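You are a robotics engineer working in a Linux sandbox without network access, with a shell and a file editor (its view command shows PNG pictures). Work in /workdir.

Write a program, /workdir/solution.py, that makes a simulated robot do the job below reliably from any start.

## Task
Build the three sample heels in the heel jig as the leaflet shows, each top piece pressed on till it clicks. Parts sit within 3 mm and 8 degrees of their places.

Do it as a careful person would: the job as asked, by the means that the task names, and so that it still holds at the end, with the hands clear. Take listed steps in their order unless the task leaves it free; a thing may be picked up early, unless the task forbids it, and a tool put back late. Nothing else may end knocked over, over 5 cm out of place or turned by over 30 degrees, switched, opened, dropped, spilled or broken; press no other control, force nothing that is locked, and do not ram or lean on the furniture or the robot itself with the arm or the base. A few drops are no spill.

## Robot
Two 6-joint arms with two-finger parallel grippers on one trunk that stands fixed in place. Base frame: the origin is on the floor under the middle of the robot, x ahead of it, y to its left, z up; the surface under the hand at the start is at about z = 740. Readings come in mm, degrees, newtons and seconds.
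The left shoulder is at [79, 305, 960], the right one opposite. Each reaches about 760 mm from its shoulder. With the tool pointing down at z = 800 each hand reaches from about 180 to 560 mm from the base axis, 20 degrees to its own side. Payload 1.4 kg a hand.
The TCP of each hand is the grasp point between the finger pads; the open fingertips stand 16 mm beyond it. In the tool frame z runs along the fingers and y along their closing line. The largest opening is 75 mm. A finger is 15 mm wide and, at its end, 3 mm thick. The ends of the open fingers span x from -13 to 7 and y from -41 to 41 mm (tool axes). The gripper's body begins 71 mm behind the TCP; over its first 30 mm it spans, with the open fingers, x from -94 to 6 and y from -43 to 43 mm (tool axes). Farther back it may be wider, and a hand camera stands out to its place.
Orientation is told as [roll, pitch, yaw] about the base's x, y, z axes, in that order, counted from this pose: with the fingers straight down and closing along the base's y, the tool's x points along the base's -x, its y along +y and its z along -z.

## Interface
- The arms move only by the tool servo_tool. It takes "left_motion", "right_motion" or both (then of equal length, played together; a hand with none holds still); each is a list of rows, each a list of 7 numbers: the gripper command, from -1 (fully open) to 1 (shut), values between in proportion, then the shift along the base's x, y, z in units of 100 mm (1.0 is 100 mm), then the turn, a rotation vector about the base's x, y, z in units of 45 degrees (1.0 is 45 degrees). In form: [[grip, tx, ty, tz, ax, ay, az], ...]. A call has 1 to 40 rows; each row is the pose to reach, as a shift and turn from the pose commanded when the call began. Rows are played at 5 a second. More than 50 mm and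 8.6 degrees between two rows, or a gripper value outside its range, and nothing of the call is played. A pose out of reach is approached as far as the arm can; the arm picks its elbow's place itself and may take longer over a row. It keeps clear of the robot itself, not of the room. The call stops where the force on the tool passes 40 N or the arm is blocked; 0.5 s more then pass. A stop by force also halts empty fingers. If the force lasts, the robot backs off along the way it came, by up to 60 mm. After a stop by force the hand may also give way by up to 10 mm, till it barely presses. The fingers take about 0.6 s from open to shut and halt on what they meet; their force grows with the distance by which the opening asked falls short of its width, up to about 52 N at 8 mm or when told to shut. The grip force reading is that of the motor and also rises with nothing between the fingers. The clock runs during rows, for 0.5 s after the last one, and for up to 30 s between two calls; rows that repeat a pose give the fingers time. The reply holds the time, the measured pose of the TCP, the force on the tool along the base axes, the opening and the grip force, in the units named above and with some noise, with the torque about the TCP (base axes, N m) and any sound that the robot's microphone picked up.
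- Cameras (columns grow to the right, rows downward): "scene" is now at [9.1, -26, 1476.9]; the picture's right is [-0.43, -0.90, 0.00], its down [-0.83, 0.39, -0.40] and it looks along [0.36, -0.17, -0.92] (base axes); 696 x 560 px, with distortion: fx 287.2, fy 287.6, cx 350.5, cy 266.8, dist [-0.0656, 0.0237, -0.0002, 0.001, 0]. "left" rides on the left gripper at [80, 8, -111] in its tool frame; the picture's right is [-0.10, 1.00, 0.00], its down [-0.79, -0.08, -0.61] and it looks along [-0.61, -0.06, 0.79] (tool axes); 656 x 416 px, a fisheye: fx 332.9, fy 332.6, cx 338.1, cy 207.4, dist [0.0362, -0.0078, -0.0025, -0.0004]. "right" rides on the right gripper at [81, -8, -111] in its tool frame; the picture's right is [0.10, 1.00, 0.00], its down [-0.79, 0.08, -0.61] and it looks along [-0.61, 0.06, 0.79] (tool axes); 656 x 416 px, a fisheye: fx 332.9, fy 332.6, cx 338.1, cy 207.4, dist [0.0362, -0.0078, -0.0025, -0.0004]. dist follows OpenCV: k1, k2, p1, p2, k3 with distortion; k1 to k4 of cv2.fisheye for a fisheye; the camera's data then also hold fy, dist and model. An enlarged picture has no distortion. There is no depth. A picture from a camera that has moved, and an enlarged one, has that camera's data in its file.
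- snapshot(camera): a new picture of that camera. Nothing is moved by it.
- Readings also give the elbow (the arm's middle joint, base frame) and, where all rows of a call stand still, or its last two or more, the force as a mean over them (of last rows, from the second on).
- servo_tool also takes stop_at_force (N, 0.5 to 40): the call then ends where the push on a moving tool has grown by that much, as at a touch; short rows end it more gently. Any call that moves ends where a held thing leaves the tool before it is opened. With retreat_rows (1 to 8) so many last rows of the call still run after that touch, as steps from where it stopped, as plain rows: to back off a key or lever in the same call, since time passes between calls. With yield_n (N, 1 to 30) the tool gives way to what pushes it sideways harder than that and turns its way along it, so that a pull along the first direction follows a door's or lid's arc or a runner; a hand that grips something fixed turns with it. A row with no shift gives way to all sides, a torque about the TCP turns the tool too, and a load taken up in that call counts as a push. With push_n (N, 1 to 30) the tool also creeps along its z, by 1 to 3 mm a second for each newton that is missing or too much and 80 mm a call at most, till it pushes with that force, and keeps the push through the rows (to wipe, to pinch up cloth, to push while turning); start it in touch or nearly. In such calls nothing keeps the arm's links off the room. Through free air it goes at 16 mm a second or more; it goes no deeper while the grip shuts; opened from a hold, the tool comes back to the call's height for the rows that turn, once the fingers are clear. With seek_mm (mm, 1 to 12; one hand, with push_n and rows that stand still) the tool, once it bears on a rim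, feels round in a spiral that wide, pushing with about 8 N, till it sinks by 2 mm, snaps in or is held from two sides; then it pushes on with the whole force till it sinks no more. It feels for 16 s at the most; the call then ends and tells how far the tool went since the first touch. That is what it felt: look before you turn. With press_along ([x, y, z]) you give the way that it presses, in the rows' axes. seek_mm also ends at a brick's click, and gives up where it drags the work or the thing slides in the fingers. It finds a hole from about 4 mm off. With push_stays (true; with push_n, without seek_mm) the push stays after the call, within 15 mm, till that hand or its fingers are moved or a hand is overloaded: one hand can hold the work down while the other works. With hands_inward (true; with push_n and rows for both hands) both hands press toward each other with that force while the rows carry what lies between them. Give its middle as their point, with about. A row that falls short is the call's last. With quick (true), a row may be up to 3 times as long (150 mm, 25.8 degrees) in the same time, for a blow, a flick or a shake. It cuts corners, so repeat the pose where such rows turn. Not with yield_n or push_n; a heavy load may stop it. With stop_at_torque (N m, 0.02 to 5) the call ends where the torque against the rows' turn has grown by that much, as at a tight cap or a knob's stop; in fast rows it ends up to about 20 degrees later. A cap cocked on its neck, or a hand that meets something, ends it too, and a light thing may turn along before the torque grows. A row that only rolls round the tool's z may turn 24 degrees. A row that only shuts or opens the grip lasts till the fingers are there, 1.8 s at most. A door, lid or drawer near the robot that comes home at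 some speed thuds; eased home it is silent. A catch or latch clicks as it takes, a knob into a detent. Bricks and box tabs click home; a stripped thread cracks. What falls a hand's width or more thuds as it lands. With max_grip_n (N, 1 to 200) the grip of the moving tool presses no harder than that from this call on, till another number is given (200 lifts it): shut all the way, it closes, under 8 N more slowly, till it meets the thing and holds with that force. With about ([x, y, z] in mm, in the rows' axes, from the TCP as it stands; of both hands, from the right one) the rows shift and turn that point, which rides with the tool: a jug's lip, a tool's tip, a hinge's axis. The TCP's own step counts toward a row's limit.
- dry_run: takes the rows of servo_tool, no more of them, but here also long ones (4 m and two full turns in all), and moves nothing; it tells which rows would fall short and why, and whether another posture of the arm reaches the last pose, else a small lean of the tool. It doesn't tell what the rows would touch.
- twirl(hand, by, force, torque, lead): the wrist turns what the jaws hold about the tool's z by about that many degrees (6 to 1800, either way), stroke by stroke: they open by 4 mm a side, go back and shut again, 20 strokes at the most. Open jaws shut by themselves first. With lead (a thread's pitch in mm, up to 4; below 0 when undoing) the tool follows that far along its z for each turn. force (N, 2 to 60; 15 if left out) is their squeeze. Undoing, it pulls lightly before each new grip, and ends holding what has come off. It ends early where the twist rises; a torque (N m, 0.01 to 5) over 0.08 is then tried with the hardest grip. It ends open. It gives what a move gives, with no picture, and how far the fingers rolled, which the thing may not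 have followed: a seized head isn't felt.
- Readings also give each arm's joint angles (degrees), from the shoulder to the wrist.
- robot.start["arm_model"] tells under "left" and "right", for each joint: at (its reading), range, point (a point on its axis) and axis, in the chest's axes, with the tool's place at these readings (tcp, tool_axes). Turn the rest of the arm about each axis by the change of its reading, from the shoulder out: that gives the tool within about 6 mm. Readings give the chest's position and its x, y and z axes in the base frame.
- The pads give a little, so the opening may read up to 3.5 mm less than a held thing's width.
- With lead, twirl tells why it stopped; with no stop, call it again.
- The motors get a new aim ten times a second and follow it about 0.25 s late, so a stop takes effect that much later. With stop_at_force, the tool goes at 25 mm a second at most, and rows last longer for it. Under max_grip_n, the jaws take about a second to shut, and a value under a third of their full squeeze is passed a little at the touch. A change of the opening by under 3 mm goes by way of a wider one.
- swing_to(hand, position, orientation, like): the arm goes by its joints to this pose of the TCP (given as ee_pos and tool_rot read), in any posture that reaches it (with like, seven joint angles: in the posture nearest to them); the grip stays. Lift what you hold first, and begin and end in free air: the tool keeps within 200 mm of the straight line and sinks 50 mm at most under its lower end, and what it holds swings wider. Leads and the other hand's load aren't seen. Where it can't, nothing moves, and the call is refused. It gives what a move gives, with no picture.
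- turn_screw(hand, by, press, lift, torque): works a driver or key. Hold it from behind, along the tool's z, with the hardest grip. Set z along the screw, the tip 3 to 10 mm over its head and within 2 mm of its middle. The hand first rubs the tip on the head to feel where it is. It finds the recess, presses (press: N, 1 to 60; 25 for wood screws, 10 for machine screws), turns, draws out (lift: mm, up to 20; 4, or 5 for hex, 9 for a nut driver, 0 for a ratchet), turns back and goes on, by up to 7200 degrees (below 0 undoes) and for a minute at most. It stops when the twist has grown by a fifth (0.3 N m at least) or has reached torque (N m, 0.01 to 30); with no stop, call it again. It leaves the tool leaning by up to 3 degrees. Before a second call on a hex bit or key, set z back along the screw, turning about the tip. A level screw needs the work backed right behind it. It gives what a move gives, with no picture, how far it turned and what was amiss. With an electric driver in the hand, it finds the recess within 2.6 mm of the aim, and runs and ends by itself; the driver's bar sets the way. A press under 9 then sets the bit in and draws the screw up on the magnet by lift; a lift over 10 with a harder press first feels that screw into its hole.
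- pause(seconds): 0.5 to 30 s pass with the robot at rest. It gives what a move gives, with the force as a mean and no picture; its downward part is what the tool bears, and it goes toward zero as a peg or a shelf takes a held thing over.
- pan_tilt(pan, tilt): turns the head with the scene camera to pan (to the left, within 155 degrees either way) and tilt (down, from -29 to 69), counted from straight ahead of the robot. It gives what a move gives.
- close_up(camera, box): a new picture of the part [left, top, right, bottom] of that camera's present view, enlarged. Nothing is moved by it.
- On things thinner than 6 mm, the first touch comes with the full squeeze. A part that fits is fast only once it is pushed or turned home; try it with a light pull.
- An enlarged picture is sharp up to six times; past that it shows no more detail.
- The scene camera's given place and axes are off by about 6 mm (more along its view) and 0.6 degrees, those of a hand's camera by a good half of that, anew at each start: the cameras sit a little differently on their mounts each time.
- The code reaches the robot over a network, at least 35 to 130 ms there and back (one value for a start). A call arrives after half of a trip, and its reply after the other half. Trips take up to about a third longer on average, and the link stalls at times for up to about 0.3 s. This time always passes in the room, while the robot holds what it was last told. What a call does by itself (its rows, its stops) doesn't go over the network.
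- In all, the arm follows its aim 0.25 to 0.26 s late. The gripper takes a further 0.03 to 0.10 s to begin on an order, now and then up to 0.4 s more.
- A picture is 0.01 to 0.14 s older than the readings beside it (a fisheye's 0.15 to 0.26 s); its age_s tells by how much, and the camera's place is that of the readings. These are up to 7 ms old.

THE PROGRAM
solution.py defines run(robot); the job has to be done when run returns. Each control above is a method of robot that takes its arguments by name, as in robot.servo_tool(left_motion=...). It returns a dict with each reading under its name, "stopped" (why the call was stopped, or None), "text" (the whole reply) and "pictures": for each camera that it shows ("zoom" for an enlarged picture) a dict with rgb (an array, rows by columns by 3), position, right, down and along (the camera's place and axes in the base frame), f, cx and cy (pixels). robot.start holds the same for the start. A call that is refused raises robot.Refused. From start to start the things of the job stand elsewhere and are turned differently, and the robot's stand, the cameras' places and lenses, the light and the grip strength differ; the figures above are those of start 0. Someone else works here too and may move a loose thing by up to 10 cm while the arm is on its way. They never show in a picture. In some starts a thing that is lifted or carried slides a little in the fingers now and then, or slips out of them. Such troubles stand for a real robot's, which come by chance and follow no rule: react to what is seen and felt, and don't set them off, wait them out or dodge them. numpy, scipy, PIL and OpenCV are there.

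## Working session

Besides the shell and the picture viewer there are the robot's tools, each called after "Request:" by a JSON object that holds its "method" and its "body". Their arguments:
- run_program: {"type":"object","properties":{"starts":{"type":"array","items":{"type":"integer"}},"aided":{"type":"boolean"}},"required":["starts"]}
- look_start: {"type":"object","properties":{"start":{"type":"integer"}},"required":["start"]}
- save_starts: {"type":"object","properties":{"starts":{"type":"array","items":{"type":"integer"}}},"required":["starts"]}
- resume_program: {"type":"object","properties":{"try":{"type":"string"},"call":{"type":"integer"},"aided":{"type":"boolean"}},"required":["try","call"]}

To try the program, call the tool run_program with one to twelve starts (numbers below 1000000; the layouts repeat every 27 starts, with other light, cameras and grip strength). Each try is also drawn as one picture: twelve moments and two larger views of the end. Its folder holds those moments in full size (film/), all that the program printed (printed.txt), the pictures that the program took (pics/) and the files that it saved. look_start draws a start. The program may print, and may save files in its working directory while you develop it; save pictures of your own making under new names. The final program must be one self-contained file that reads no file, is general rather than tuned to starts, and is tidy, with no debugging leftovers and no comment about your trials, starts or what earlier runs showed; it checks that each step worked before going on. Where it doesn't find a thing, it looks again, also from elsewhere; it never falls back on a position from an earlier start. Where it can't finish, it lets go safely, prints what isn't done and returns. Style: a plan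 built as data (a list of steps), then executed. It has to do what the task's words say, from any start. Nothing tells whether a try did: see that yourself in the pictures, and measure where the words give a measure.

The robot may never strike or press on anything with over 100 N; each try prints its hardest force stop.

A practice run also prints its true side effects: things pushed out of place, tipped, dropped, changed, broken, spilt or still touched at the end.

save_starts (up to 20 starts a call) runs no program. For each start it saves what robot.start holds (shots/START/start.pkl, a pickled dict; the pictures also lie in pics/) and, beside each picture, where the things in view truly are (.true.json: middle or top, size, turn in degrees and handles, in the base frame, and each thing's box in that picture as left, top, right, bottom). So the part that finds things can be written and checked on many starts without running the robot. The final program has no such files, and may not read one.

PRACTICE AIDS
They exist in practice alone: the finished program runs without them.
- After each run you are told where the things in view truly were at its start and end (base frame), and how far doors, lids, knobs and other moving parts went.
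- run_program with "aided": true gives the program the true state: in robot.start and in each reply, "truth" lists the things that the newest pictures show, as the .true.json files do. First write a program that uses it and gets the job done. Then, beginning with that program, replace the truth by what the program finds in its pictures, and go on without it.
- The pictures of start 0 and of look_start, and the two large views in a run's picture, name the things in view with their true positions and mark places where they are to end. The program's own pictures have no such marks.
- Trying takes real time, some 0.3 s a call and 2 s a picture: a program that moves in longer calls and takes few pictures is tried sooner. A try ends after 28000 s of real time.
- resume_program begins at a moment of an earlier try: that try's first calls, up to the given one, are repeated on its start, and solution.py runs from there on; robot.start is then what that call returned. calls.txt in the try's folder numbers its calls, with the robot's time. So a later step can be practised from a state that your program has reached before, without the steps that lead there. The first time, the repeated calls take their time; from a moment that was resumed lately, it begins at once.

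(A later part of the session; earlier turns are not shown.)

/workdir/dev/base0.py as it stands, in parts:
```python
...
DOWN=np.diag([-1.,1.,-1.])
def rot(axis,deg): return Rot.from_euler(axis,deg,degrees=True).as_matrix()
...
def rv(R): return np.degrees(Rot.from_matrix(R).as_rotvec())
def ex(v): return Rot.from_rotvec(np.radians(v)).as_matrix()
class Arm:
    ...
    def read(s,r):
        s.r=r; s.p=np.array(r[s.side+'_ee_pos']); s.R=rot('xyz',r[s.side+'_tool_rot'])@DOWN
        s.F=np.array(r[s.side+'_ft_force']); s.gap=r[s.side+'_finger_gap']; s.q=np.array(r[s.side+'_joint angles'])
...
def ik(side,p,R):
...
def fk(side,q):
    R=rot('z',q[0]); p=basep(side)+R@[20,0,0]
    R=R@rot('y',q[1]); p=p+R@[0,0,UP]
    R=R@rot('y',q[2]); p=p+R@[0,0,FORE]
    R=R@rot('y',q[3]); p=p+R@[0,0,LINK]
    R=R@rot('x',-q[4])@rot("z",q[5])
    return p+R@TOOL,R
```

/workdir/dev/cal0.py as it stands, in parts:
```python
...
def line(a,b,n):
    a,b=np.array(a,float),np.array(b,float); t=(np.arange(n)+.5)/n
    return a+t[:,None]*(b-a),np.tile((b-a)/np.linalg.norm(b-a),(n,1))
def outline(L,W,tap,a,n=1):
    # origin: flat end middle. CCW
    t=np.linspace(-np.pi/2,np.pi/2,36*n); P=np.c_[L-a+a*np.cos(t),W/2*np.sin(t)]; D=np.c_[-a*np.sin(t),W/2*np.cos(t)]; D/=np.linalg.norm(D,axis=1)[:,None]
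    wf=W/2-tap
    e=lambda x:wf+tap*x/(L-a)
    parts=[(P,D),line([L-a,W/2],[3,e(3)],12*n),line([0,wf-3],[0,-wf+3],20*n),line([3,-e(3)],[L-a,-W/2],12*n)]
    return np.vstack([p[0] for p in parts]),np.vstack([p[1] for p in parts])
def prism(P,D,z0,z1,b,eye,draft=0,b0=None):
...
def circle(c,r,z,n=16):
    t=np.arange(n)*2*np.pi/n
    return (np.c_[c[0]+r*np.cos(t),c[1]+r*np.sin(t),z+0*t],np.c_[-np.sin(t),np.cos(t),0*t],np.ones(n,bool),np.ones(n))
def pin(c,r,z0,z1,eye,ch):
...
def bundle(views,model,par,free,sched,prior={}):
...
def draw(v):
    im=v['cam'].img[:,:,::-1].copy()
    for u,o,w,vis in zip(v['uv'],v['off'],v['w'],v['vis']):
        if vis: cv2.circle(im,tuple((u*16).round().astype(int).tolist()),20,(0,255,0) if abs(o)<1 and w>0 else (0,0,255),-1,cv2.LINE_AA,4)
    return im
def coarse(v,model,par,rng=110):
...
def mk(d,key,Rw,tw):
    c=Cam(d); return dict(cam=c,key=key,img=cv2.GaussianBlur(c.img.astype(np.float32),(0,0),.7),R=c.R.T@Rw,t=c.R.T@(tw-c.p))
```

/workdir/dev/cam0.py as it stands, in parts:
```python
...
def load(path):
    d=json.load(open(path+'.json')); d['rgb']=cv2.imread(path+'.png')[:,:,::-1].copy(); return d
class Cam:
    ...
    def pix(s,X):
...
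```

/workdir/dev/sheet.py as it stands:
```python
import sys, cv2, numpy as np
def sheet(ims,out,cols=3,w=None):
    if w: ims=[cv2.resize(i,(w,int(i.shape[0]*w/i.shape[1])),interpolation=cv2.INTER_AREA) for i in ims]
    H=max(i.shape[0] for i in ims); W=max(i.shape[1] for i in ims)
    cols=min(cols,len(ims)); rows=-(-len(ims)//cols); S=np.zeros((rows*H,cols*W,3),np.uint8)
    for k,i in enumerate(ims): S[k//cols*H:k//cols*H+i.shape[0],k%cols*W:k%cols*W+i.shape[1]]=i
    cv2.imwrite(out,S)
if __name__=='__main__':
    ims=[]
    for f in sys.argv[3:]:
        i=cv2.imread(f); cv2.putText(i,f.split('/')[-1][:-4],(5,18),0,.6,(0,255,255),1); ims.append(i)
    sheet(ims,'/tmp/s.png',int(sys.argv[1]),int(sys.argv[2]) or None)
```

View /tmp/s.png

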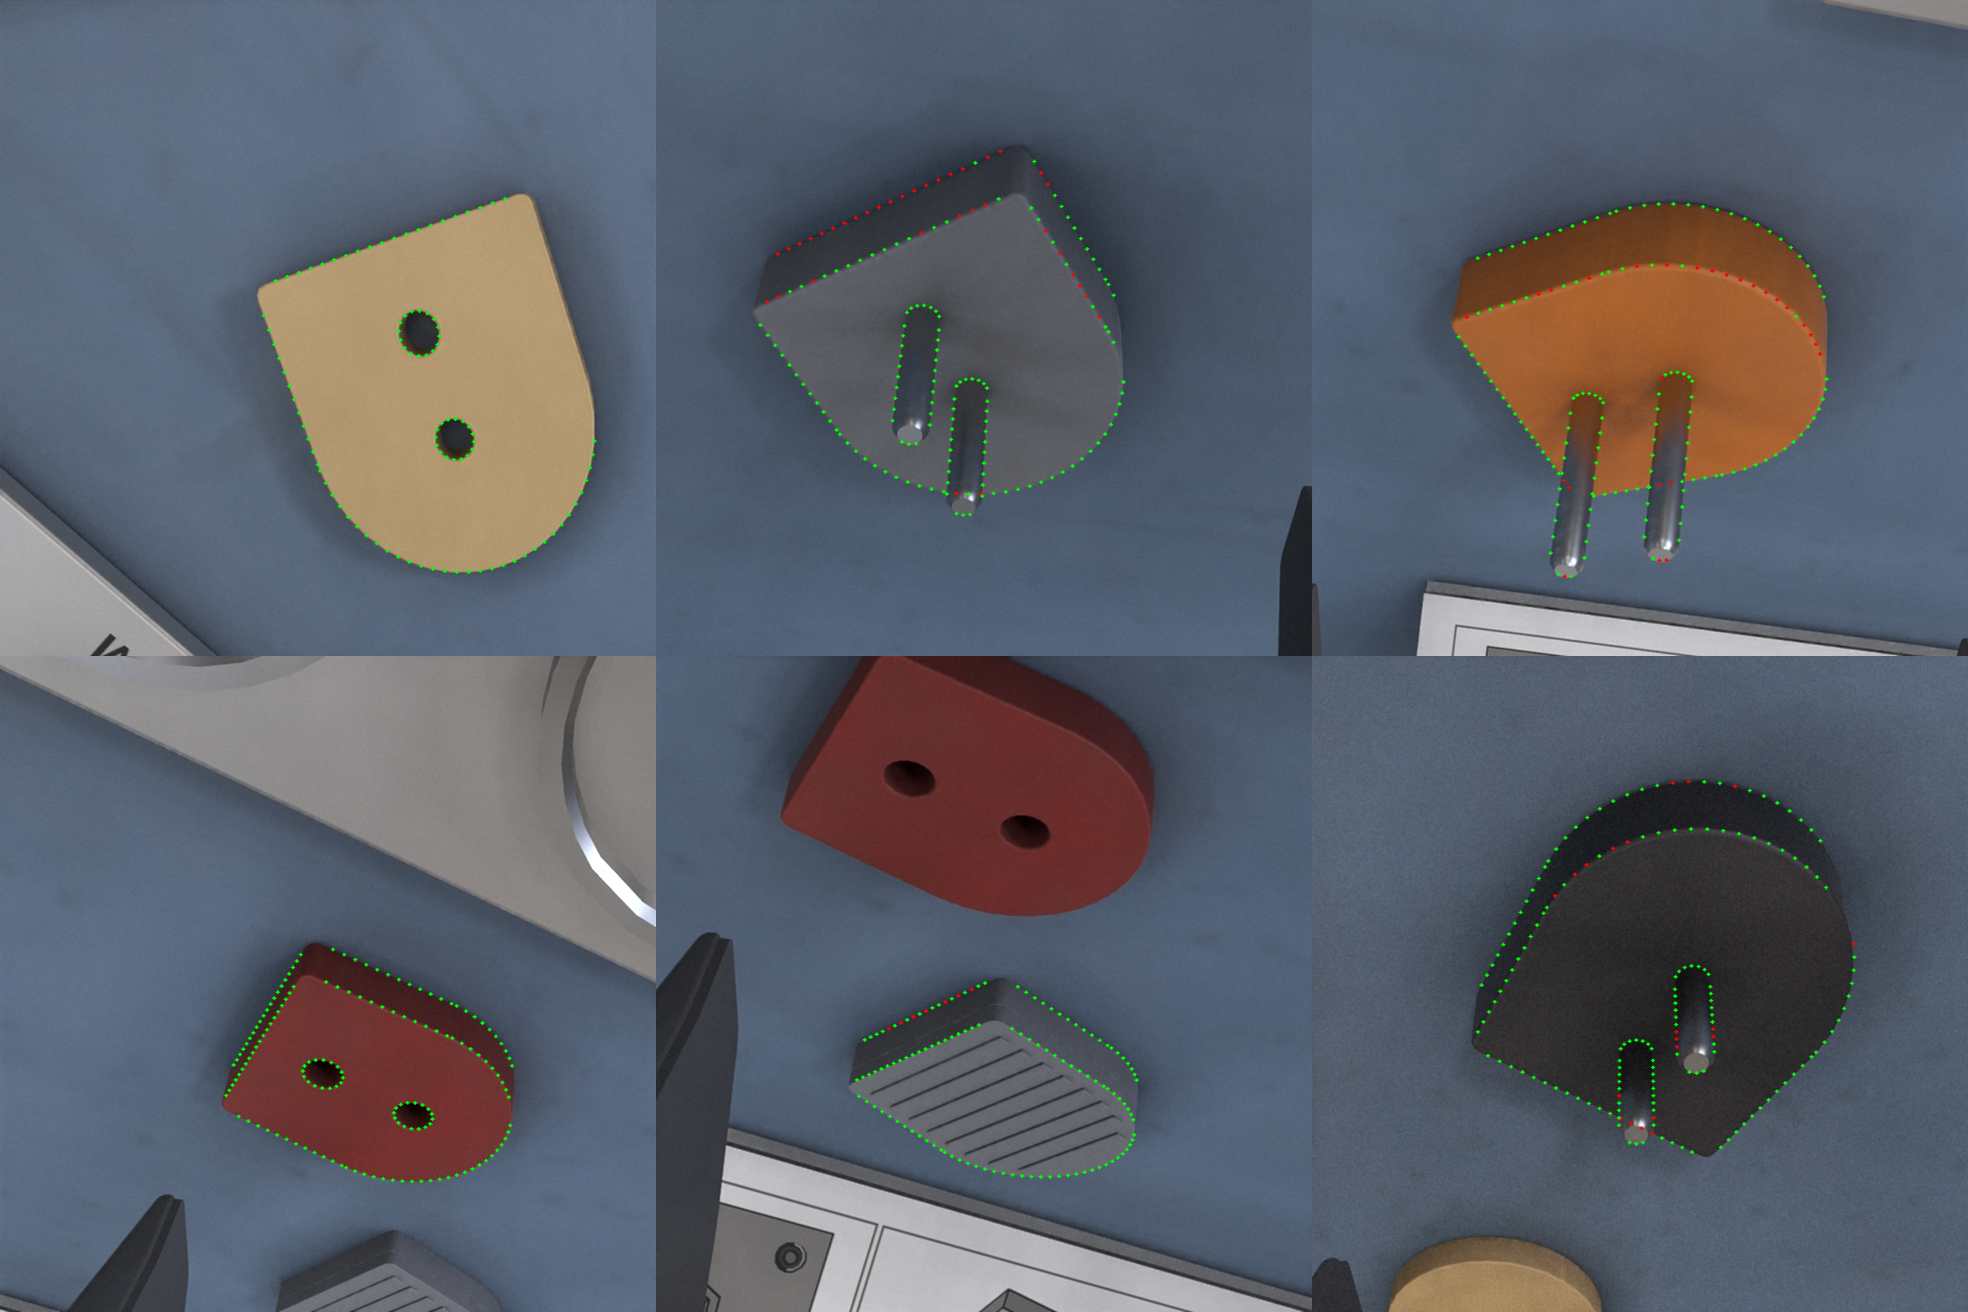

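```bash
cd /workdir/dev; cat > cal2.py <<'E'
exec(open('cal1.py').read().split("V=[]")[0])
par.update(sp=18,hs=15,bt=1.2,b=.3,b0=.5,ch=1,bp=.3,bp0=.3)
K=dict(seat=0,large=1,middling=2,small=3,tiny=4,t42=4,t38=5)
par.update(dL=3.1,dW=3.6,dh=.7,h0=15,L0=60)
def model(key,p,eye):
    k='seat' if key in('low','medium','high') else key; n=K[k]; top=k[1] in '34'
    h=p['hs'] if k=='seat' else p['ht'] if top else p['hl']; W=56-p['dW']*n
    o=prism(*outline(p['L0']-p['dL']*n,W,1.5,.5*W),0,h,p['bt'] if k=='seat' else p['bp'] if top else p['b'],eye,0,p['b0'] if k=='seat' else p['bp0'] if top else p['b'])
    for i in(0,1):
        c=np.array([p['h0']-p['dh']*n+i*p['sp'],0])
        if k=='seat': o+=pin(c,p['pr'],h,p['z_'+key],eye,p['ch'])
        elif not top: o.append(circle(c,p['hr'],h))
    return o
V=[]
for i,l in enumerate(L):
    t=l[2]
    if not isinstance(t,dict): continue
    key=t['name'].split()[0]
    if key=='top': key='t%d'%t['size'][0]
    Rw=rot('z',t['yaw']+90); tw=np.array([*t['centre'][:2],740])-Rw[:,0]*t['size'][1]/2
    Q=ex([-3,3,2.7] if l[0]=='right' else [-1,.3,-1]).T
    v=mk(l[4],key,Q@Rw,tw); v['i']=i; coarse(v,model,par); V.append(v)
bundle(V,model,par,[],[8,6,4])
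free='b bt b0 bp bp0 hr pr ch hs hl ht dL dW dh h0 L0 z_low z_medium z_high'.split()
bundle(V,model,par,free,[4,3,2,2,1.5,1.5,1.5],{'ch':(1,1),'z_low':(36,.01),'z_medium':(44,.01),'z_high':(52,.01)})
print({k:round(float(par[k]),2) for k in free})
print([(v['key'],np.median(abs(v['off'][v['w']>0])).round(2).item()) for v in V])
E
python3 cal2.py
cat > cal3.py <<'E'
from cal0 import *
L=pickle.load(open('/workdir/runs/006_start0/log.pkl','rb'))
par=dict(X=52,Y=143,H=8,b=1,sx=42,sy=133,sr=4.5,sh=4,pitch=84,fo=-25,fi=-21.5,rh=5,wo=31,wi=28.5,ro=43.5,ri=39.5,cx=11)
def L1(a,b,n,vis=True): P,D=line(a,b,n); return (P,D,np.full(n,vis),np.ones(n))
def model(key,p,eye):
    X,Y,H=p['X'],p['Y'],p['H']
    ps=[line([X,-Y+3],[X,Y-3],50),line([X-3,Y],[-X+3,Y],20),line([-X,Y-3],[-X,-Y+3],50),line([-X+3,-Y],[X-3,-Y],20)]
    o=prism(np.vstack([q[0] for q in ps]),np.vstack([q[1] for q in ps]),0,H,p['b'],eye,0,0)
    for a in(-1,1):
        for b in(-1,1):
            c=np.array([a*p['sx'],b*p['sy']]); t=np.arange(12)*np.pi/6
            o+=prism(c+p['sr']*np.c_[np.cos(t),np.sin(t)],np.c_[-np.sin(t),np.cos(t)],H,H+p['sh'],.3,eye,0,0)
    for k in(-1,0,1):
        y=k*p['pitch']
        o.append(L1([p['fo'],y-22,H],[p['fo'],y+22,H],10,eye[0]<p['fo']-30))
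        o.append(L1([p['fo'],y-22,H+p['rh']],[p['fo'],y+22,H+p['rh']],10,eye[0]<p['fo']-30))
    return o
V=[]
for i,l in enumerate(L):
    if l[1]!='jig': continue
    Q=ex([-3,3,2.7] if l[0]=='right' else [-1,.3,-1]).T
    c=Cam(l[4]); v=mk(l[4],'jig',Q,c.p+Q@(np.array([516,-88,740])-c.p)); v['i']=i; coarse(v,model,par); V.append(v)
for f in ('002_start0/pics/002_zoom','003_start0/pics/004_zoom'):
    v=mk(load('/workdir/runs/'+f),'jig',np.eye(3),np.array([517,-90,740])); v['i']=-1; coarse(v,model,par); V.append(v)
bundle(V,model,par,[],[20,15,12,8,6,4])
free='X Y H b sx sy sr sh fo rh'.split()
bundle(V,model,par,free,[6,4,3,2,2,1.5,1.5,1.5],{'Y':(143,.01)})
print({k:round(float(par[k]),2) for k in free})
for v in V: print(v['i'],rv(v['R'].T@v['cam'].R.T),np.median(abs(v['off'][v['w']>0])).round(2), v['cam'].p+v['cam'].R@v['t'])
sheet([draw(v) for v in V],'/tmp/s.png',5,390)
pickle.dump((V,par),open('/tmp/jig.pkl','wb'))
E
python3 cal3.py
```

```text
{'b': 0.16, 'bt': 1.13, 'b0': 0.06, 'bp': 0.06, 'bp0': 0.13, 'hr': 3.52, 'pr': 2.99, 'ch': 1.27, 'hs': 14.09, 'hl': 7.62, 'ht': 8.83, 'dL': 3.16, 'dW': 3.62, 'dh': 0.73, 'h0': 15.08, 'L0': 60.07, 'z_low': 36.0, 'z_medium': 44.0, 'z_high': 52.0}
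[('large', 0.08), ('small', 0.08), ('large', 0.07), ('small', 0.05), ('middling', 0.1), ('medium', 0.41), ('high', 0.16), ('tiny', 0.15), ('tiny', 0.12), ('t42', 0.28), ('tiny', 0.11), ('large', 0.11), ('middling', 0.13), ('middling', 0.16), ('low', 0.28), ('t38', 0.05), ('t38', 0.06), ('large', 0.14), ('t38', 0.07), ('t38', 0.06)]
{'X': 50.96, 'Y': 143.0, 'H': 2.88, 'b': 0.21, 'sx': 41.26, 'sy': 132.94, 'sr': 4.56, 'sh': 2.21, 'fo': -24.03, 'rh': 5.08}
18 [-3.3   2.96  2.47] 0.53 [521.51 -73.75 753.06]
20 [-2.98  2.78  2.92] 0.21 [523.01 -87.21 758.06]
21 [-2.94  2.46  3.08] 0.23 [523.14 -83.46 758.57]
24 [-3.81  9.44  2.58] 0.49 [525.65 -61.14 745.24]
25 [-3.87  4.7   2.51] 0.06 [515.46 -83.37 754.32]
26 [-5.02  4.25  1.13] 0.37 [512.81 -76.47 757.42]
29 [-4.56 10.86  2.5 ] 0.18 [529.51 -90.87 734.54]
30 [-3.93  4.53  2.85] 0.23 [523.75 -81.86 748.16]
32 [-1.97  3.07  3.49] 0.2 [528.81 -83.56 759.68]
33 [-1.98  2.86  3.51] 0.23 [528.37 -88.47 759.98]
55 [-0.94  0.92 -0.81] 0.26 [516.11 -85.78 747.24]
61 [-0.79 -0.46 -1.19] 0.25 [510.62 -88.19 753.28]
62 [-0.66  2.25 -1.  ] 0.13 [508.85 -59.7  752.34]
-1 [-0.1   0.63  0.08] 0.15 [513.4  -89.35 751.48]
-1 [-0.18  0.64  0.07] 0.14 [512.9  -87.73 751.87]
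```

View /tmp/s.png

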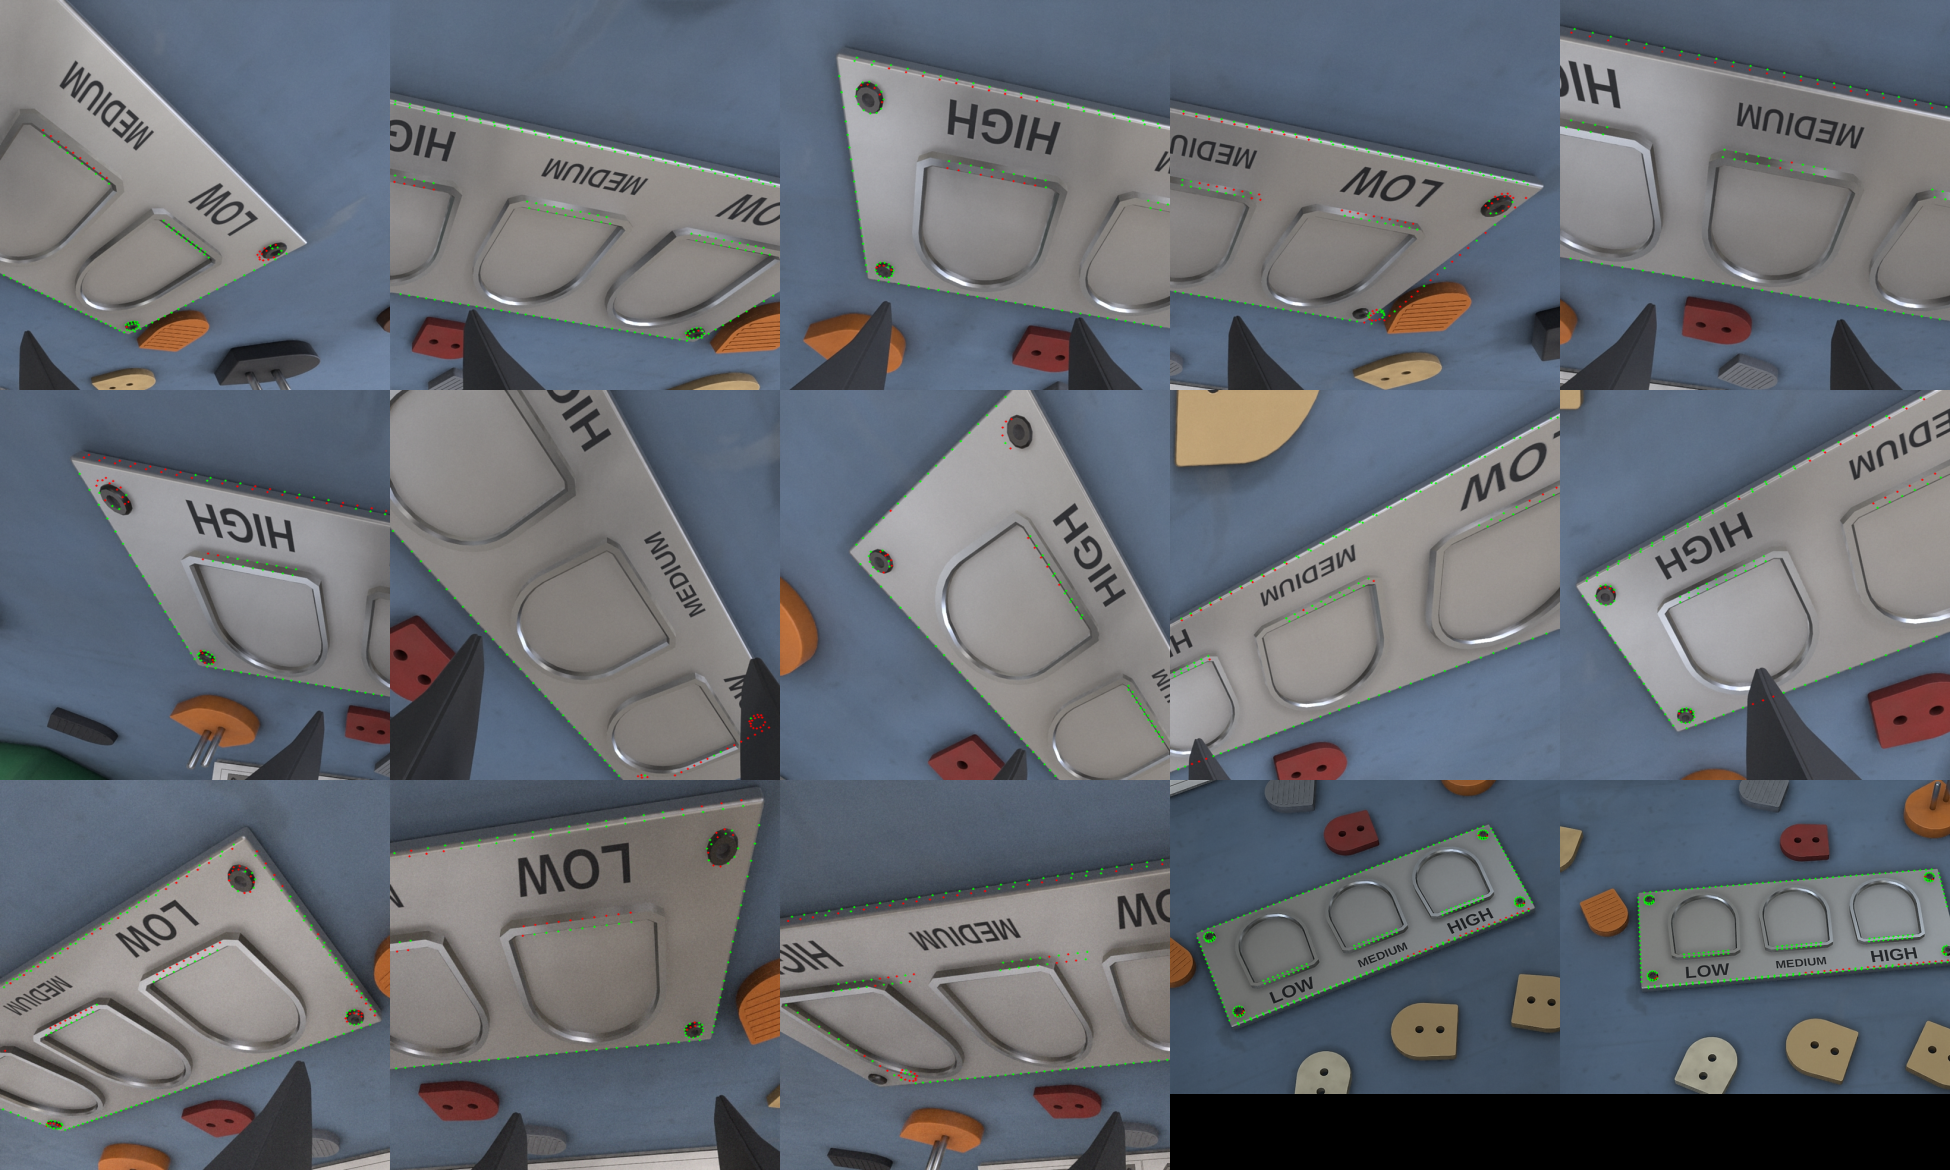

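```bash
cd /workdir/dev; cat > cal4.py <<'E'
from cal0 import *
V,par=pickle.load(open('/tmp/jig.pkl','rb'))
L=pickle.load(open('/workdir/runs/006_start0/log.pkl','rb'))
for v in V: v['t']=v['t']+v['R'][:,2]*par['H']   # origin on plate top
def rect(v,x0,x1,y0,y1,z,k):
    xs=np.arange(x1,x0,-1/k); ys=np.arange(y1,y0,-1/k)
    P=np.stack([*np.meshgrid(xs,ys,indexing='ij'),np.full((len(xs),len(ys)),z)],-1)
    uv=v['cam'].pix(P@v['R'].T+v['t']).astype(np.float32)
    return cv2.remap(v['cam'].img.astype(np.float32),uv[...,0],uv[...,1],cv2.INTER_CUBIC,borderValue=(np.nan,)*3)
def contours(g,x1,y1,k):
    cs,_=cv2.findContours((g<.5).astype(np.uint8),cv2.RETR_LIST,cv2.CHAIN_APPROX_NONE); gs=cv2.GaussianBlur(g,(0,0),1)
    return [c[:,0] for c in cs if len(c)>10*k]
def norm(r):
    g=r.mean(2); bg=cv2.GaussianBlur(cv2.morphologyEx(np.nan_to_num(g,nan=120),cv2.MORPH_CLOSE,np.ones((90,90))),(0,0),10); g=g/bg; lo=np.nanpercentile(g,4)
    return (g-lo)/(.96-lo)
k=16
g=norm(rect(V[-2],-49,-30,-110,110,0,k))
def pts(g,n=12):
    P=[];D=[]
    for c in contours(g,-30,110,k):
        c=c.astype(float); d=np.roll(c,-5,0)-np.roll(c,5,0); a=np.linalg.norm(d,axis=1)
        d1=np.roll(c,-8,0)-c; d2=c-np.roll(c,8,0); ok=((d1*d2).sum(1)>.93*np.linalg.norm(d1,axis=1)*np.linalg.norm(d2,axis=1))&(np.arange(len(c))%n==0)
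        P.append(np.c_[-30-c[:,1]/k,110-c[:,0]/k,0*a][ok]); D.append(np.c_[-d[:,1]/a,-d[:,0]/a,0*a][ok])
    return np.vstack(P),np.vstack(D)
LP,LD=pts(g)
par=dict(X=51,Y=143,sx=41.3,sy=133,sr=4.5,sh=2.2,ls=1,lx=1,lo=0)
def model(key,p,eye):
    X,Y=p['X'],p['Y']; P=LP*[p['lx'],p['ls'],1]+[p['lo'],0,0]
    o=[(P,LD,np.ones(len(LP),bool),np.ones(len(LP))*.6)]
    for a,b,n,vis in[([X,-Y+3,0],[X,Y-3,0],70,True),([X-3,Y,0],[-X+3,Y,0],30,eye[1]<Y-10),([X-3,-Y,0],[-X+3,-Y,0],30,eye[1]>-Y+10)]:
        P,D=line(a,b,n); o.append((P,D,np.full(n,vis),np.ones(n)))
    return o
ref=V[-2]
for v in V[:-2]:
    l=L[v['i']]; Q=ex([-3,3,2.7] if l[0]=='right' else [-1,.3,-1]).T; c=v['cam']
    w=mk(l[4],'jig',Q,c.p+Q@(np.array([516,-88,748])-c.p)); v.update(w); coarse(v,model,par)
bundle(V,model,par,[],[20,15,10,8,6,4,3,2,1.5])
for it in range(2):
    R=[norm(rect(v,-49,-30,-110,110,0,k)) for v in V if v['i'] in (21,25,26,29,30,32,33,55,61,24) and np.median(abs(v['off'][v['w']>0]))<.5]
    g=np.nanmedian(R,0).astype(np.float32); LP,LD=pts(g)
    bundle(V,model,par,['X'],[2,1.5,1.5])
print(par)
for v in V: print(v['i'],rv(v['R'].T@v['cam'].R.T),np.median(abs(v['off'][v['w']>0])).round(2), v['cam'].p+v['cam'].R@v['t'])
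pickle.dump((V,par,g),open('/tmp/jig2.pkl','wb'))
ims=[np.nan_to_num(rect(v,-62,58,yy-60,yy+60,0,5))[:,:,::-1].clip(0,255).astype(np.uint8).copy() for v,yy in [(V[2],-84),(V[7],-84),(V[11],84),(V[10],84),(V[4],0),(V[6],0)]]
for im in ims:
    for a in range(-60,61,10):
        for b in range(-50,61,10): cv2.circle(im,((60-a)*5,(58+b)*5),1,(0,0,255) if a==0 or b==0 else (0,255,255),-1)
sheet(ims,'/tmp/s.png',3)
E
python3 cal4.py 2>&1 | grep -v -i warn
```

```text
{'X': np.float64(51.786947003645054), 'Y': 143, 'sx': 41.3, 'sy': 133, 'sr': 4.5, 'sh': 2.2, 'ls': 1, 'lx': 1, 'lo': 0}
18 [-3.35  2.31  2.31] 0.18 [519.47 -76.68 757.54]
20 [-2.99  2.77  2.93] 0.11 [524.07 -84.42 759.3 ]
21 [-3.03  2.85  2.99] 0.08 [524.33 -84.38 759.11]
24 [-3.79  3.21  2.51] 0.4 [519.31 -75.97 755.29]
25 [-6.13  3.03 -0.26] 0.5 [519.13 -75.6  755.77]
26 [-4.03  2.59  2.39] 0.2 [518.29 -77.81 756.5 ]
29 [-3.09  2.31  3.21] 0.12 [520.42 -80.85 756.1 ]
30 [-3.1   2.18  3.24] 0.11 [520.38 -80.92 756.04]
32 [-2.05  3.08  3.39] 0.08 [529.74 -89.8  759.76]
33 [-2.06  3.06  3.41] 0.11 [529.78 -89.82 759.84]
55 [-0.93 -0.07 -0.8 ] 0.11 [515.25 -84.87 750.9 ]
61 [-0.66  0.25 -1.02] 0.18 [512.19 -87.23 753.53]
62 [-0.87  0.77 -1.2 ] 0.54 [512.96 -89.53 752.47]
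-1 [-0.09 -0.15  0.1 ] 0.12 [513.13 -89.34 754.18]
-1 [-0.21 -0.21  0.06] 0.12 [512.57 -87.75 754.65]
```

View /tmp/s.png

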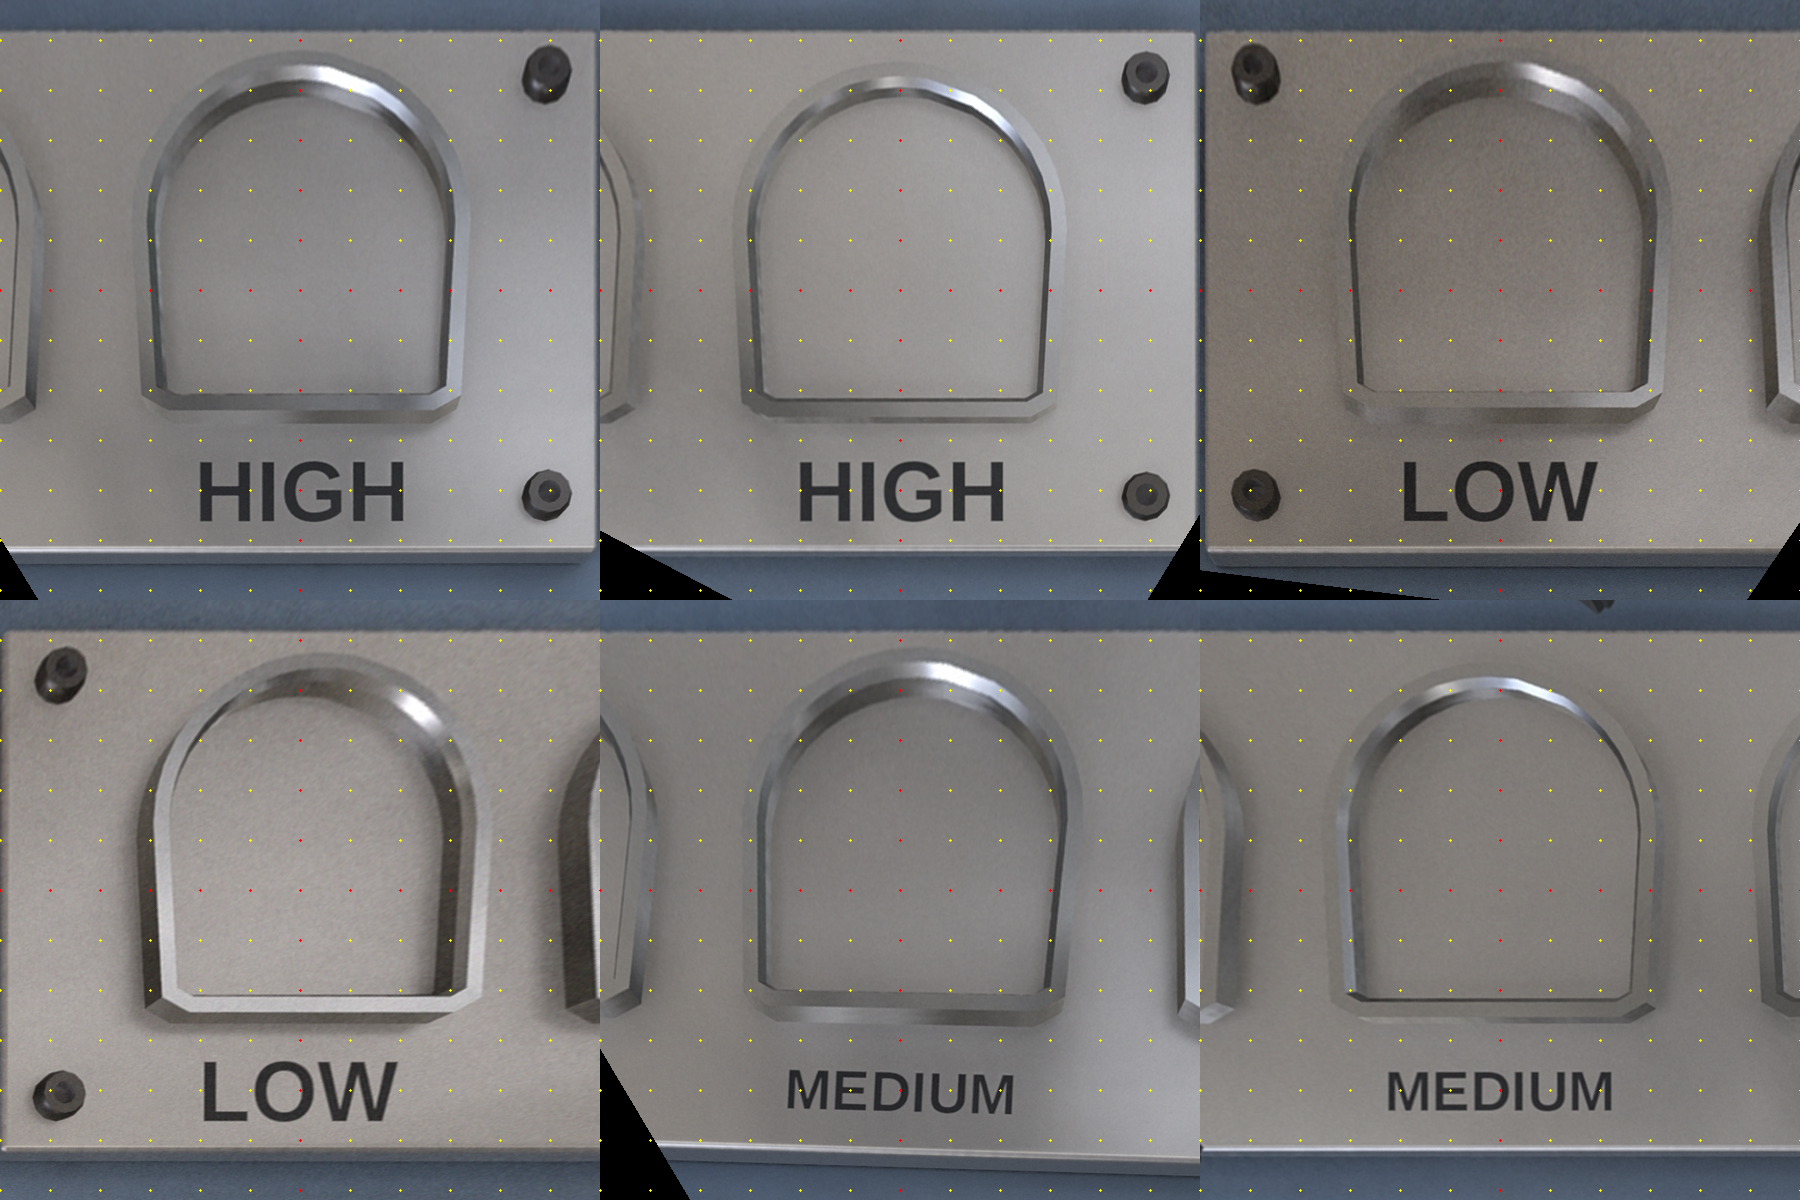

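```bash
cd /workdir/dev; cat > cal5.py <<'E'
exec(open('cal2.py').read().split("V=[]\nfor i,l")[0])
par.update(b=.16,bt=1.1,b0=.06,bp=.1,bp0=.1,ch=1.2,hs=14.05,hl=7.62,ht=8.83,dL=3.14,dW=3.61,dh=.72)
JV,jp,g=pickle.load(open('/tmp/jig2.pkl','rb'))
T=[l[2] for l in L if isinstance(l[2],dict)]; T={tuple(t['centre']):t for t in T}.values()
for jv in JV:
    if np.median(abs(jv['off'][jv['w']>0]))>.25: continue
    c=jv['cam']; rows=[]
    for t in T:
        key=t['name'].split()[0]
        if key=='top': key='t%d'%t['size'][0]
        Rw=rot('z',t['yaw']+90); tw=np.array([*t['centre'][:2],740])-Rw[:,0]*t['size'][1]/2-[517,-89,747]
        v=dict(cam=c,img=jv['img'],key=key,R=jv['R']@Rw,t=jv['R']@tw+jv['t'])
        P=cat(model(key,par,-v['t']@v['R']))[0]; uv=c.pix(P@v['R'].T+v['t'])
        if uv.min()<0 or uv[:,0].max()>c.img.shape[1] or uv[:,1].max()>c.img.shape[0]: continue
        coarse(v,model,par,25); bundle([v],model,par,[],[4,3,2,1.5,1.5])
        ctr=jv['R'].T@(v['R']@[t['size'][1]/2,0,0]+v['t']-jv['t']); eye=-jv['t']@jv['R']
        print(jv['i'],key,'eye z',eye[2].round(),'ctr',ctr,'true-',np.array(t['centre'][:2])-ctr[:2],np.median(abs(v['off'][v['w']>0])).round(2),rv(jv['R'].T@v['R']@Rw.T))
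E
python3 cal5.py 2>&1 | grep -v -i warn
```

```text
18 t38 eye z 144.0 ctr [ 32.82 174.81  -8.24] true- [514.18 -89.81] 0.04 [ 0.38 -0.34  0.48]
20 tiny eye z 144.0 ctr [100.21 -19.63  -8.11] true- [514.79 -90.37] 0.14 [-0.13  0.08 -0.36]
21 tiny eye z 145.0 ctr [100.16 -19.51  -8.09] true- [514.84 -90.49] 0.09 [-0.16  0.1  -0.28]
26 high eye z 134.0 ctr [ 125.26 -155.22   -7.93] true- [513.74 -89.78] 0.16 [-0.51 -0.63 -0.49]
55 tiny eye z 149.0 ctr [100.95 -21.87  -8.47] true- [514.05 -88.13] 0.08 [-0.15 -0.24 -0.34]
55 t42 eye z 149.0 ctr [168.81  14.79  -6.51] true- [517.19 -90.79] 0.59 [-0.49 -0.3   8.03]
61 tiny eye z 134.0 ctr [101.24 -21.02  -8.58] true- [513.76 -88.98] 0.07 [-0.25 -0.18 -0.42]
61 t42 eye z 134.0 ctr [161.52  15.85  -3.68] true- [524.48 -91.85] 0.25 [ 0.18  0.1  -4.35]
-1 large eye z 721.0 ctr [-118.98   -5.58  -18.04] true- [508.98 -89.42] 0.05 [-0.16 -0.28  0.39]
-1 tiny eye z 721.0 ctr [104.87 -20.82 -13.74] true- [510.13 -89.18] 0.06 [-0.21 -0.39 -0.4 ]
-1 large eye z 733.0 ctr [-119.08   -5.84  -18.49] true- [509.08 -89.16] 0.06 [-0.33 -0.32  0.32]
-1 tiny eye z 733.0 ctr [104.77 -21.09 -13.86] true- [510.23 -88.91] 0.06 [-0.37 -0.32 -0.48]
-1 t38 eye z 733.0 ctr [ 37.23 174.   -14.73] true- [509.77 -89.  ] 0.05 [ 0.03 -0.74  0.43]
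```

```bash
cd /workdir/dev; cat > cal6.py <<'E'
from cal0 import *
V,par,g=pickle.load(open('/tmp/jig2.pkl','rb')); k=16; s=1.012
g=np.nan_to_num(g,nan=1); g=cv2.GaussianBlur(g,(0,0),1.5)
up=4; G=cv2.resize(g,None,fx=up,fy=up,interpolation=cv2.INTER_CUBIC)
cs,_=cv2.findContours((G<.5).astype(np.uint8),cv2.RETR_LIST,cv2.CHAIN_APPROX_NONE)
im=cv2.cvtColor((np.clip(g,0,1)*255).astype(np.uint8),cv2.COLOR_GRAY2BGR); segs=[]
for c in cs:
    if len(c)<600: continue
    ap=cv2.approxPolyDP(c,.25*k*up,True)[:,0]; c=c[:,0]; idx=[np.flatnonzero((c==a).all(1))[0] for a in ap]
    for i,j in zip(idx,np.roll(idx,-1)):
        pts=(np.roll(c,-i,0)[:(j-i)%len(c)]+.5)/up-.5
        if len(pts)<2: continue
        Ln=np.linalg.norm(pts[0]-pts[-1])/k
        if Ln<3: continue
        m=int(len(pts)*.55/Ln); q=pts[m:-m]; mu=q.mean(0); u,sv,vt=np.linalg.svd(q-mu,full_matrices=False)
        if sv[1]/np.sqrt(len(q))/k>.035: continue
        a,b=[mu+((p-mu)@vt[0])*vt[0] for p in(q[0],q[-1])]
        cv2.arrowedLine(im,tuple(a.astype(int).tolist()),tuple(b.astype(int).tolist()),(0,0,255),2)
        segs.append([(-30-a[1]/k)*s,(110-a[0]/k)*s,(-30-b[1]/k)*s,(110-b[0]/k)*s])
segs=np.array(sorted(segs,key=lambda r:-(r[1]+r[3])))
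print(len(segs)); print(', '.join('(%.2f, %.2f, %.2f, %.2f)'%tuple(r) for r in segs))
cv2.imwrite('/tmp/s.png',np.vstack([im[:,:900],im[:,1310:2210],im[:,-900:]]))
E
python3 cal6.py 2>&1 | grep -v -i warn
```

```text
68
(-35.30, 104.46, -45.97, 104.48), (-44.03, 102.31, -35.55, 102.28), (-46.63, 103.88, -46.62, 96.42), (-44.80, 96.53, -44.78, 101.71), (-35.40, 81.32, -46.02, 78.58), (-43.54, 77.26, -35.48, 79.02), (-35.39, 74.89, -43.50, 76.68), (-45.88, 75.52, -38.21, 73.73), (-38.16, 73.20, -45.86, 71.38), (-42.88, 70.23, -35.46, 71.91), (-35.60, 67.88, -43.38, 69.57), (-45.95, 68.29, -35.35, 65.52), (-37.47, 22.60, -43.82, 22.60), (-43.65, 21.38, -39.44, 21.33), (-39.35, 20.85, -43.65, 19.43), (-41.70, 19.00, -37.50, 20.33), (-37.54, 16.98, -41.63, 18.32), (-43.68, 17.92, -39.34, 16.52), (-39.37, 16.04, -43.70, 15.99), (-43.78, 14.75, -37.39, 14.73), (-37.44, 13.05, -43.76, 13.06), (-36.77, 7.65, -36.78, 12.39), (-44.47, 12.47, -44.48, 7.42), (-39.96, 8.15, -39.96, 10.89), (-37.96, 11.03, -37.95, 7.80), (-41.13, 10.84, -41.15, 7.85), (-43.30, 7.53, -43.30, 10.68), (-37.40, 5.21, -43.76, 5.21), (-42.76, 3.76, -38.75, 3.75), (-44.47, 4.63, -44.49, 2.19), (-36.80, 1.56, -36.78, 4.51), (-37.64, -2.98, -43.67, -2.98), (-43.59, -4.43, -37.70, -4.43), (-37.45, -6.27, -41.34, -6.24), (-41.99, -7.70, -37.58, -7.69), (-37.55, -11.52, -41.44, -11.52), (-41.74, -12.97, -37.45, -12.98), (-37.48, -14.52, -43.84, -14.53), (-43.65, -15.78, -39.14, -15.76), (-39.08, -16.21, -43.70, -17.67), (-41.88, -18.20, -37.48, -16.79), (-37.48, -20.12, -41.86, -18.74), (-43.73, -19.23, -39.16, -20.67), (-39.27, -21.12, -43.71, -21.10), (-43.84, -22.37, -37.44, -22.37), (-35.35, -64.73, -46.01, -64.73), (-45.97, -67.05, -42.12, -67.07), (-38.72, -67.07, -35.49, -67.07), (-41.48, -67.75, -41.48, -71.50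), (-39.62, -71.80, -39.62, -68.03), (-35.48, -72.48, -38.97, -72.47), (-42.39, -72.48, -45.96, -72.50), (-46.07, -74.75, -35.46, -74.76), (-35.55, -77.27, -46.15, -77.27), (-45.91, -79.62, -35.27, -79.62), (-38.51, -81.89, -40.45, -81.67), (-42.57, -84.24, -40.34, -83.95), (-44.90, -89.07, -44.99, -86.99), (-40.44, -92.61, -40.44, -88.83), (-44.17, -93.24, -41.06, -93.24), (-35.41, -95.68, -46.04, -95.69), (-46.01, -98.04, -42.39, -98.04), (-39.00, -98.05, -35.44, -98.05), (-39.60, -102.55, -39.60, -98.76), (-41.48, -98.93, -41.47, -102.76), (-35.41, -103.42, -38.75, -103.42), (-42.12, -103.44, -45.91, -103.43), (-46.05, -105.74, -35.36, -105.76)
```

View /tmp/s.png

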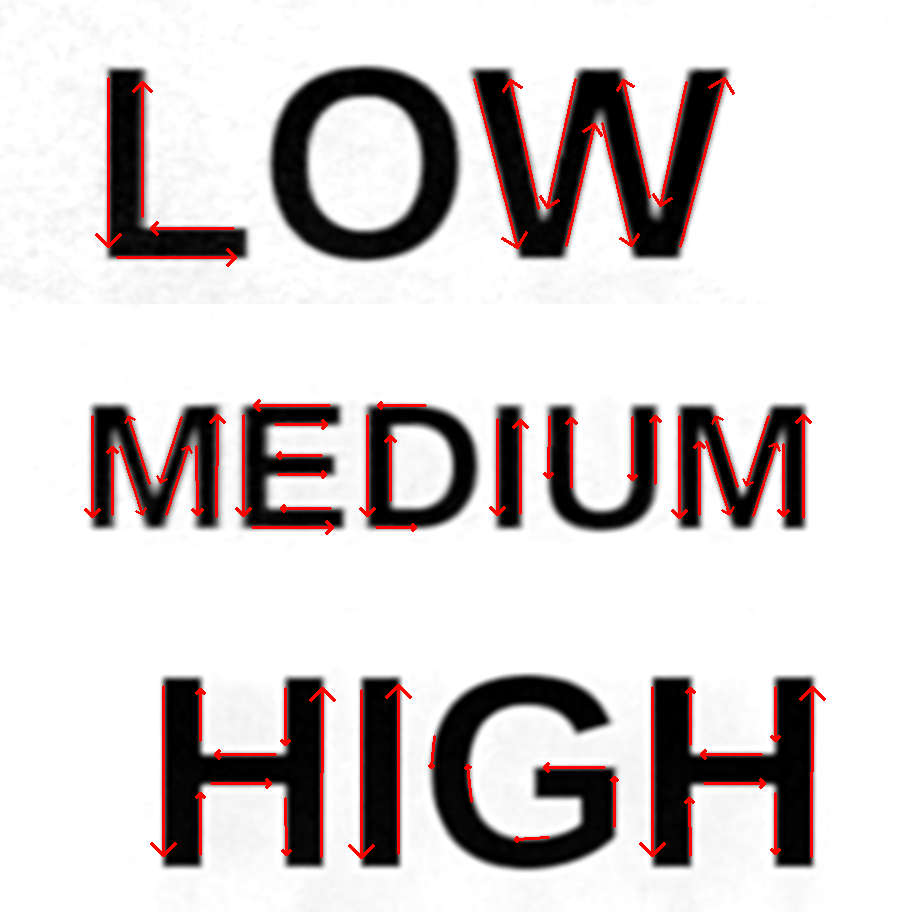

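```bash
cd /workdir/dev; cat > cal7.py <<'E'
exec(open('cal2.py').read().split("free='b bt")[0].replace("V=[]\nfor i,l","par.update(b=.16,bt=1.1,b0=.06,bp=.1,bp0=.1,ch=1.2,hs=14.05,hl=7.62,ht=8.83,dL=3.14,dW=3.61,dh=.72)\nV=[]\nfor i,l"))
from base0 import ik,fk
bundle(V,model,par,[],[4,3,2,1.5])
JV,jp,g=pickle.load(open('/tmp/jig2.pkl','rb'))
for side in('right','left'):
    O=[]
    for v in V+JV[:-2]:
        l=L[v['i']]
        if l[0]!=side or np.median(abs(v['off'][v['w']>0]))>.3: continue
        r=l[3]; p=np.array(r[side+'_ee_pos']); R=rot('xyz',r[side+'_tool_rot'])@DOWN; c=v['cam']
        if l[1]=='jig': Rw=np.eye(3); tw=np.array([514.,-89.5,746]); t=v['t']*1.012
        else: T=l[2]; Rw=rot('z',T['yaw']+90); tw=np.array([*T['centre'][:2],740])-Rw[:,0]*T['size'][1]/2; t=v['t']
        O.append((ik(side,p,R),R.T@(c.p-p),R.T@c.R,v['R'],t,Rw,tw,l[1]))
    def res(x,pr=True):
        out=[]
        for q,cp,cR,Ro,to,Rw,tw,n in O:
            p,R=fk(side,q+x[:6]); pc=p+R@(cp+x[6:9]); Rc=R@cR
            out.append(np.r_[pc+Rc@to-tw,3*rv(Rc@Ro@Rw.T)])
        return np.r_[np.concatenate(out),x[:6]/3,x[6:9]/3] if pr else np.array(out)
    x=least_squares(res,np.zeros(9)).x; print(side,x); print((res(x,False)/[1,1,1,3,3,3]).round(1))
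    print('tcp err',[ (fk(side,o[0]+x[:6])[0]-fk(side,o[0])[0]).round().tolist() for o in O[::3]])
E
python3 cal7.py 2>&1 | grep -v -i warn
```

```text
Traceback (most recent call last):
  File "/workdir/dev/cal7.py", line 10, in <module>
    r=l[3]; p=np.array(r[side+'_ee_pos']); R=rot('xyz',r[side+'_tool_rot'])@DOWN; c=v['cam']
                       ~^^^^^^^^^^^^^^^^
KeyError: 'right_ee_pos'
```

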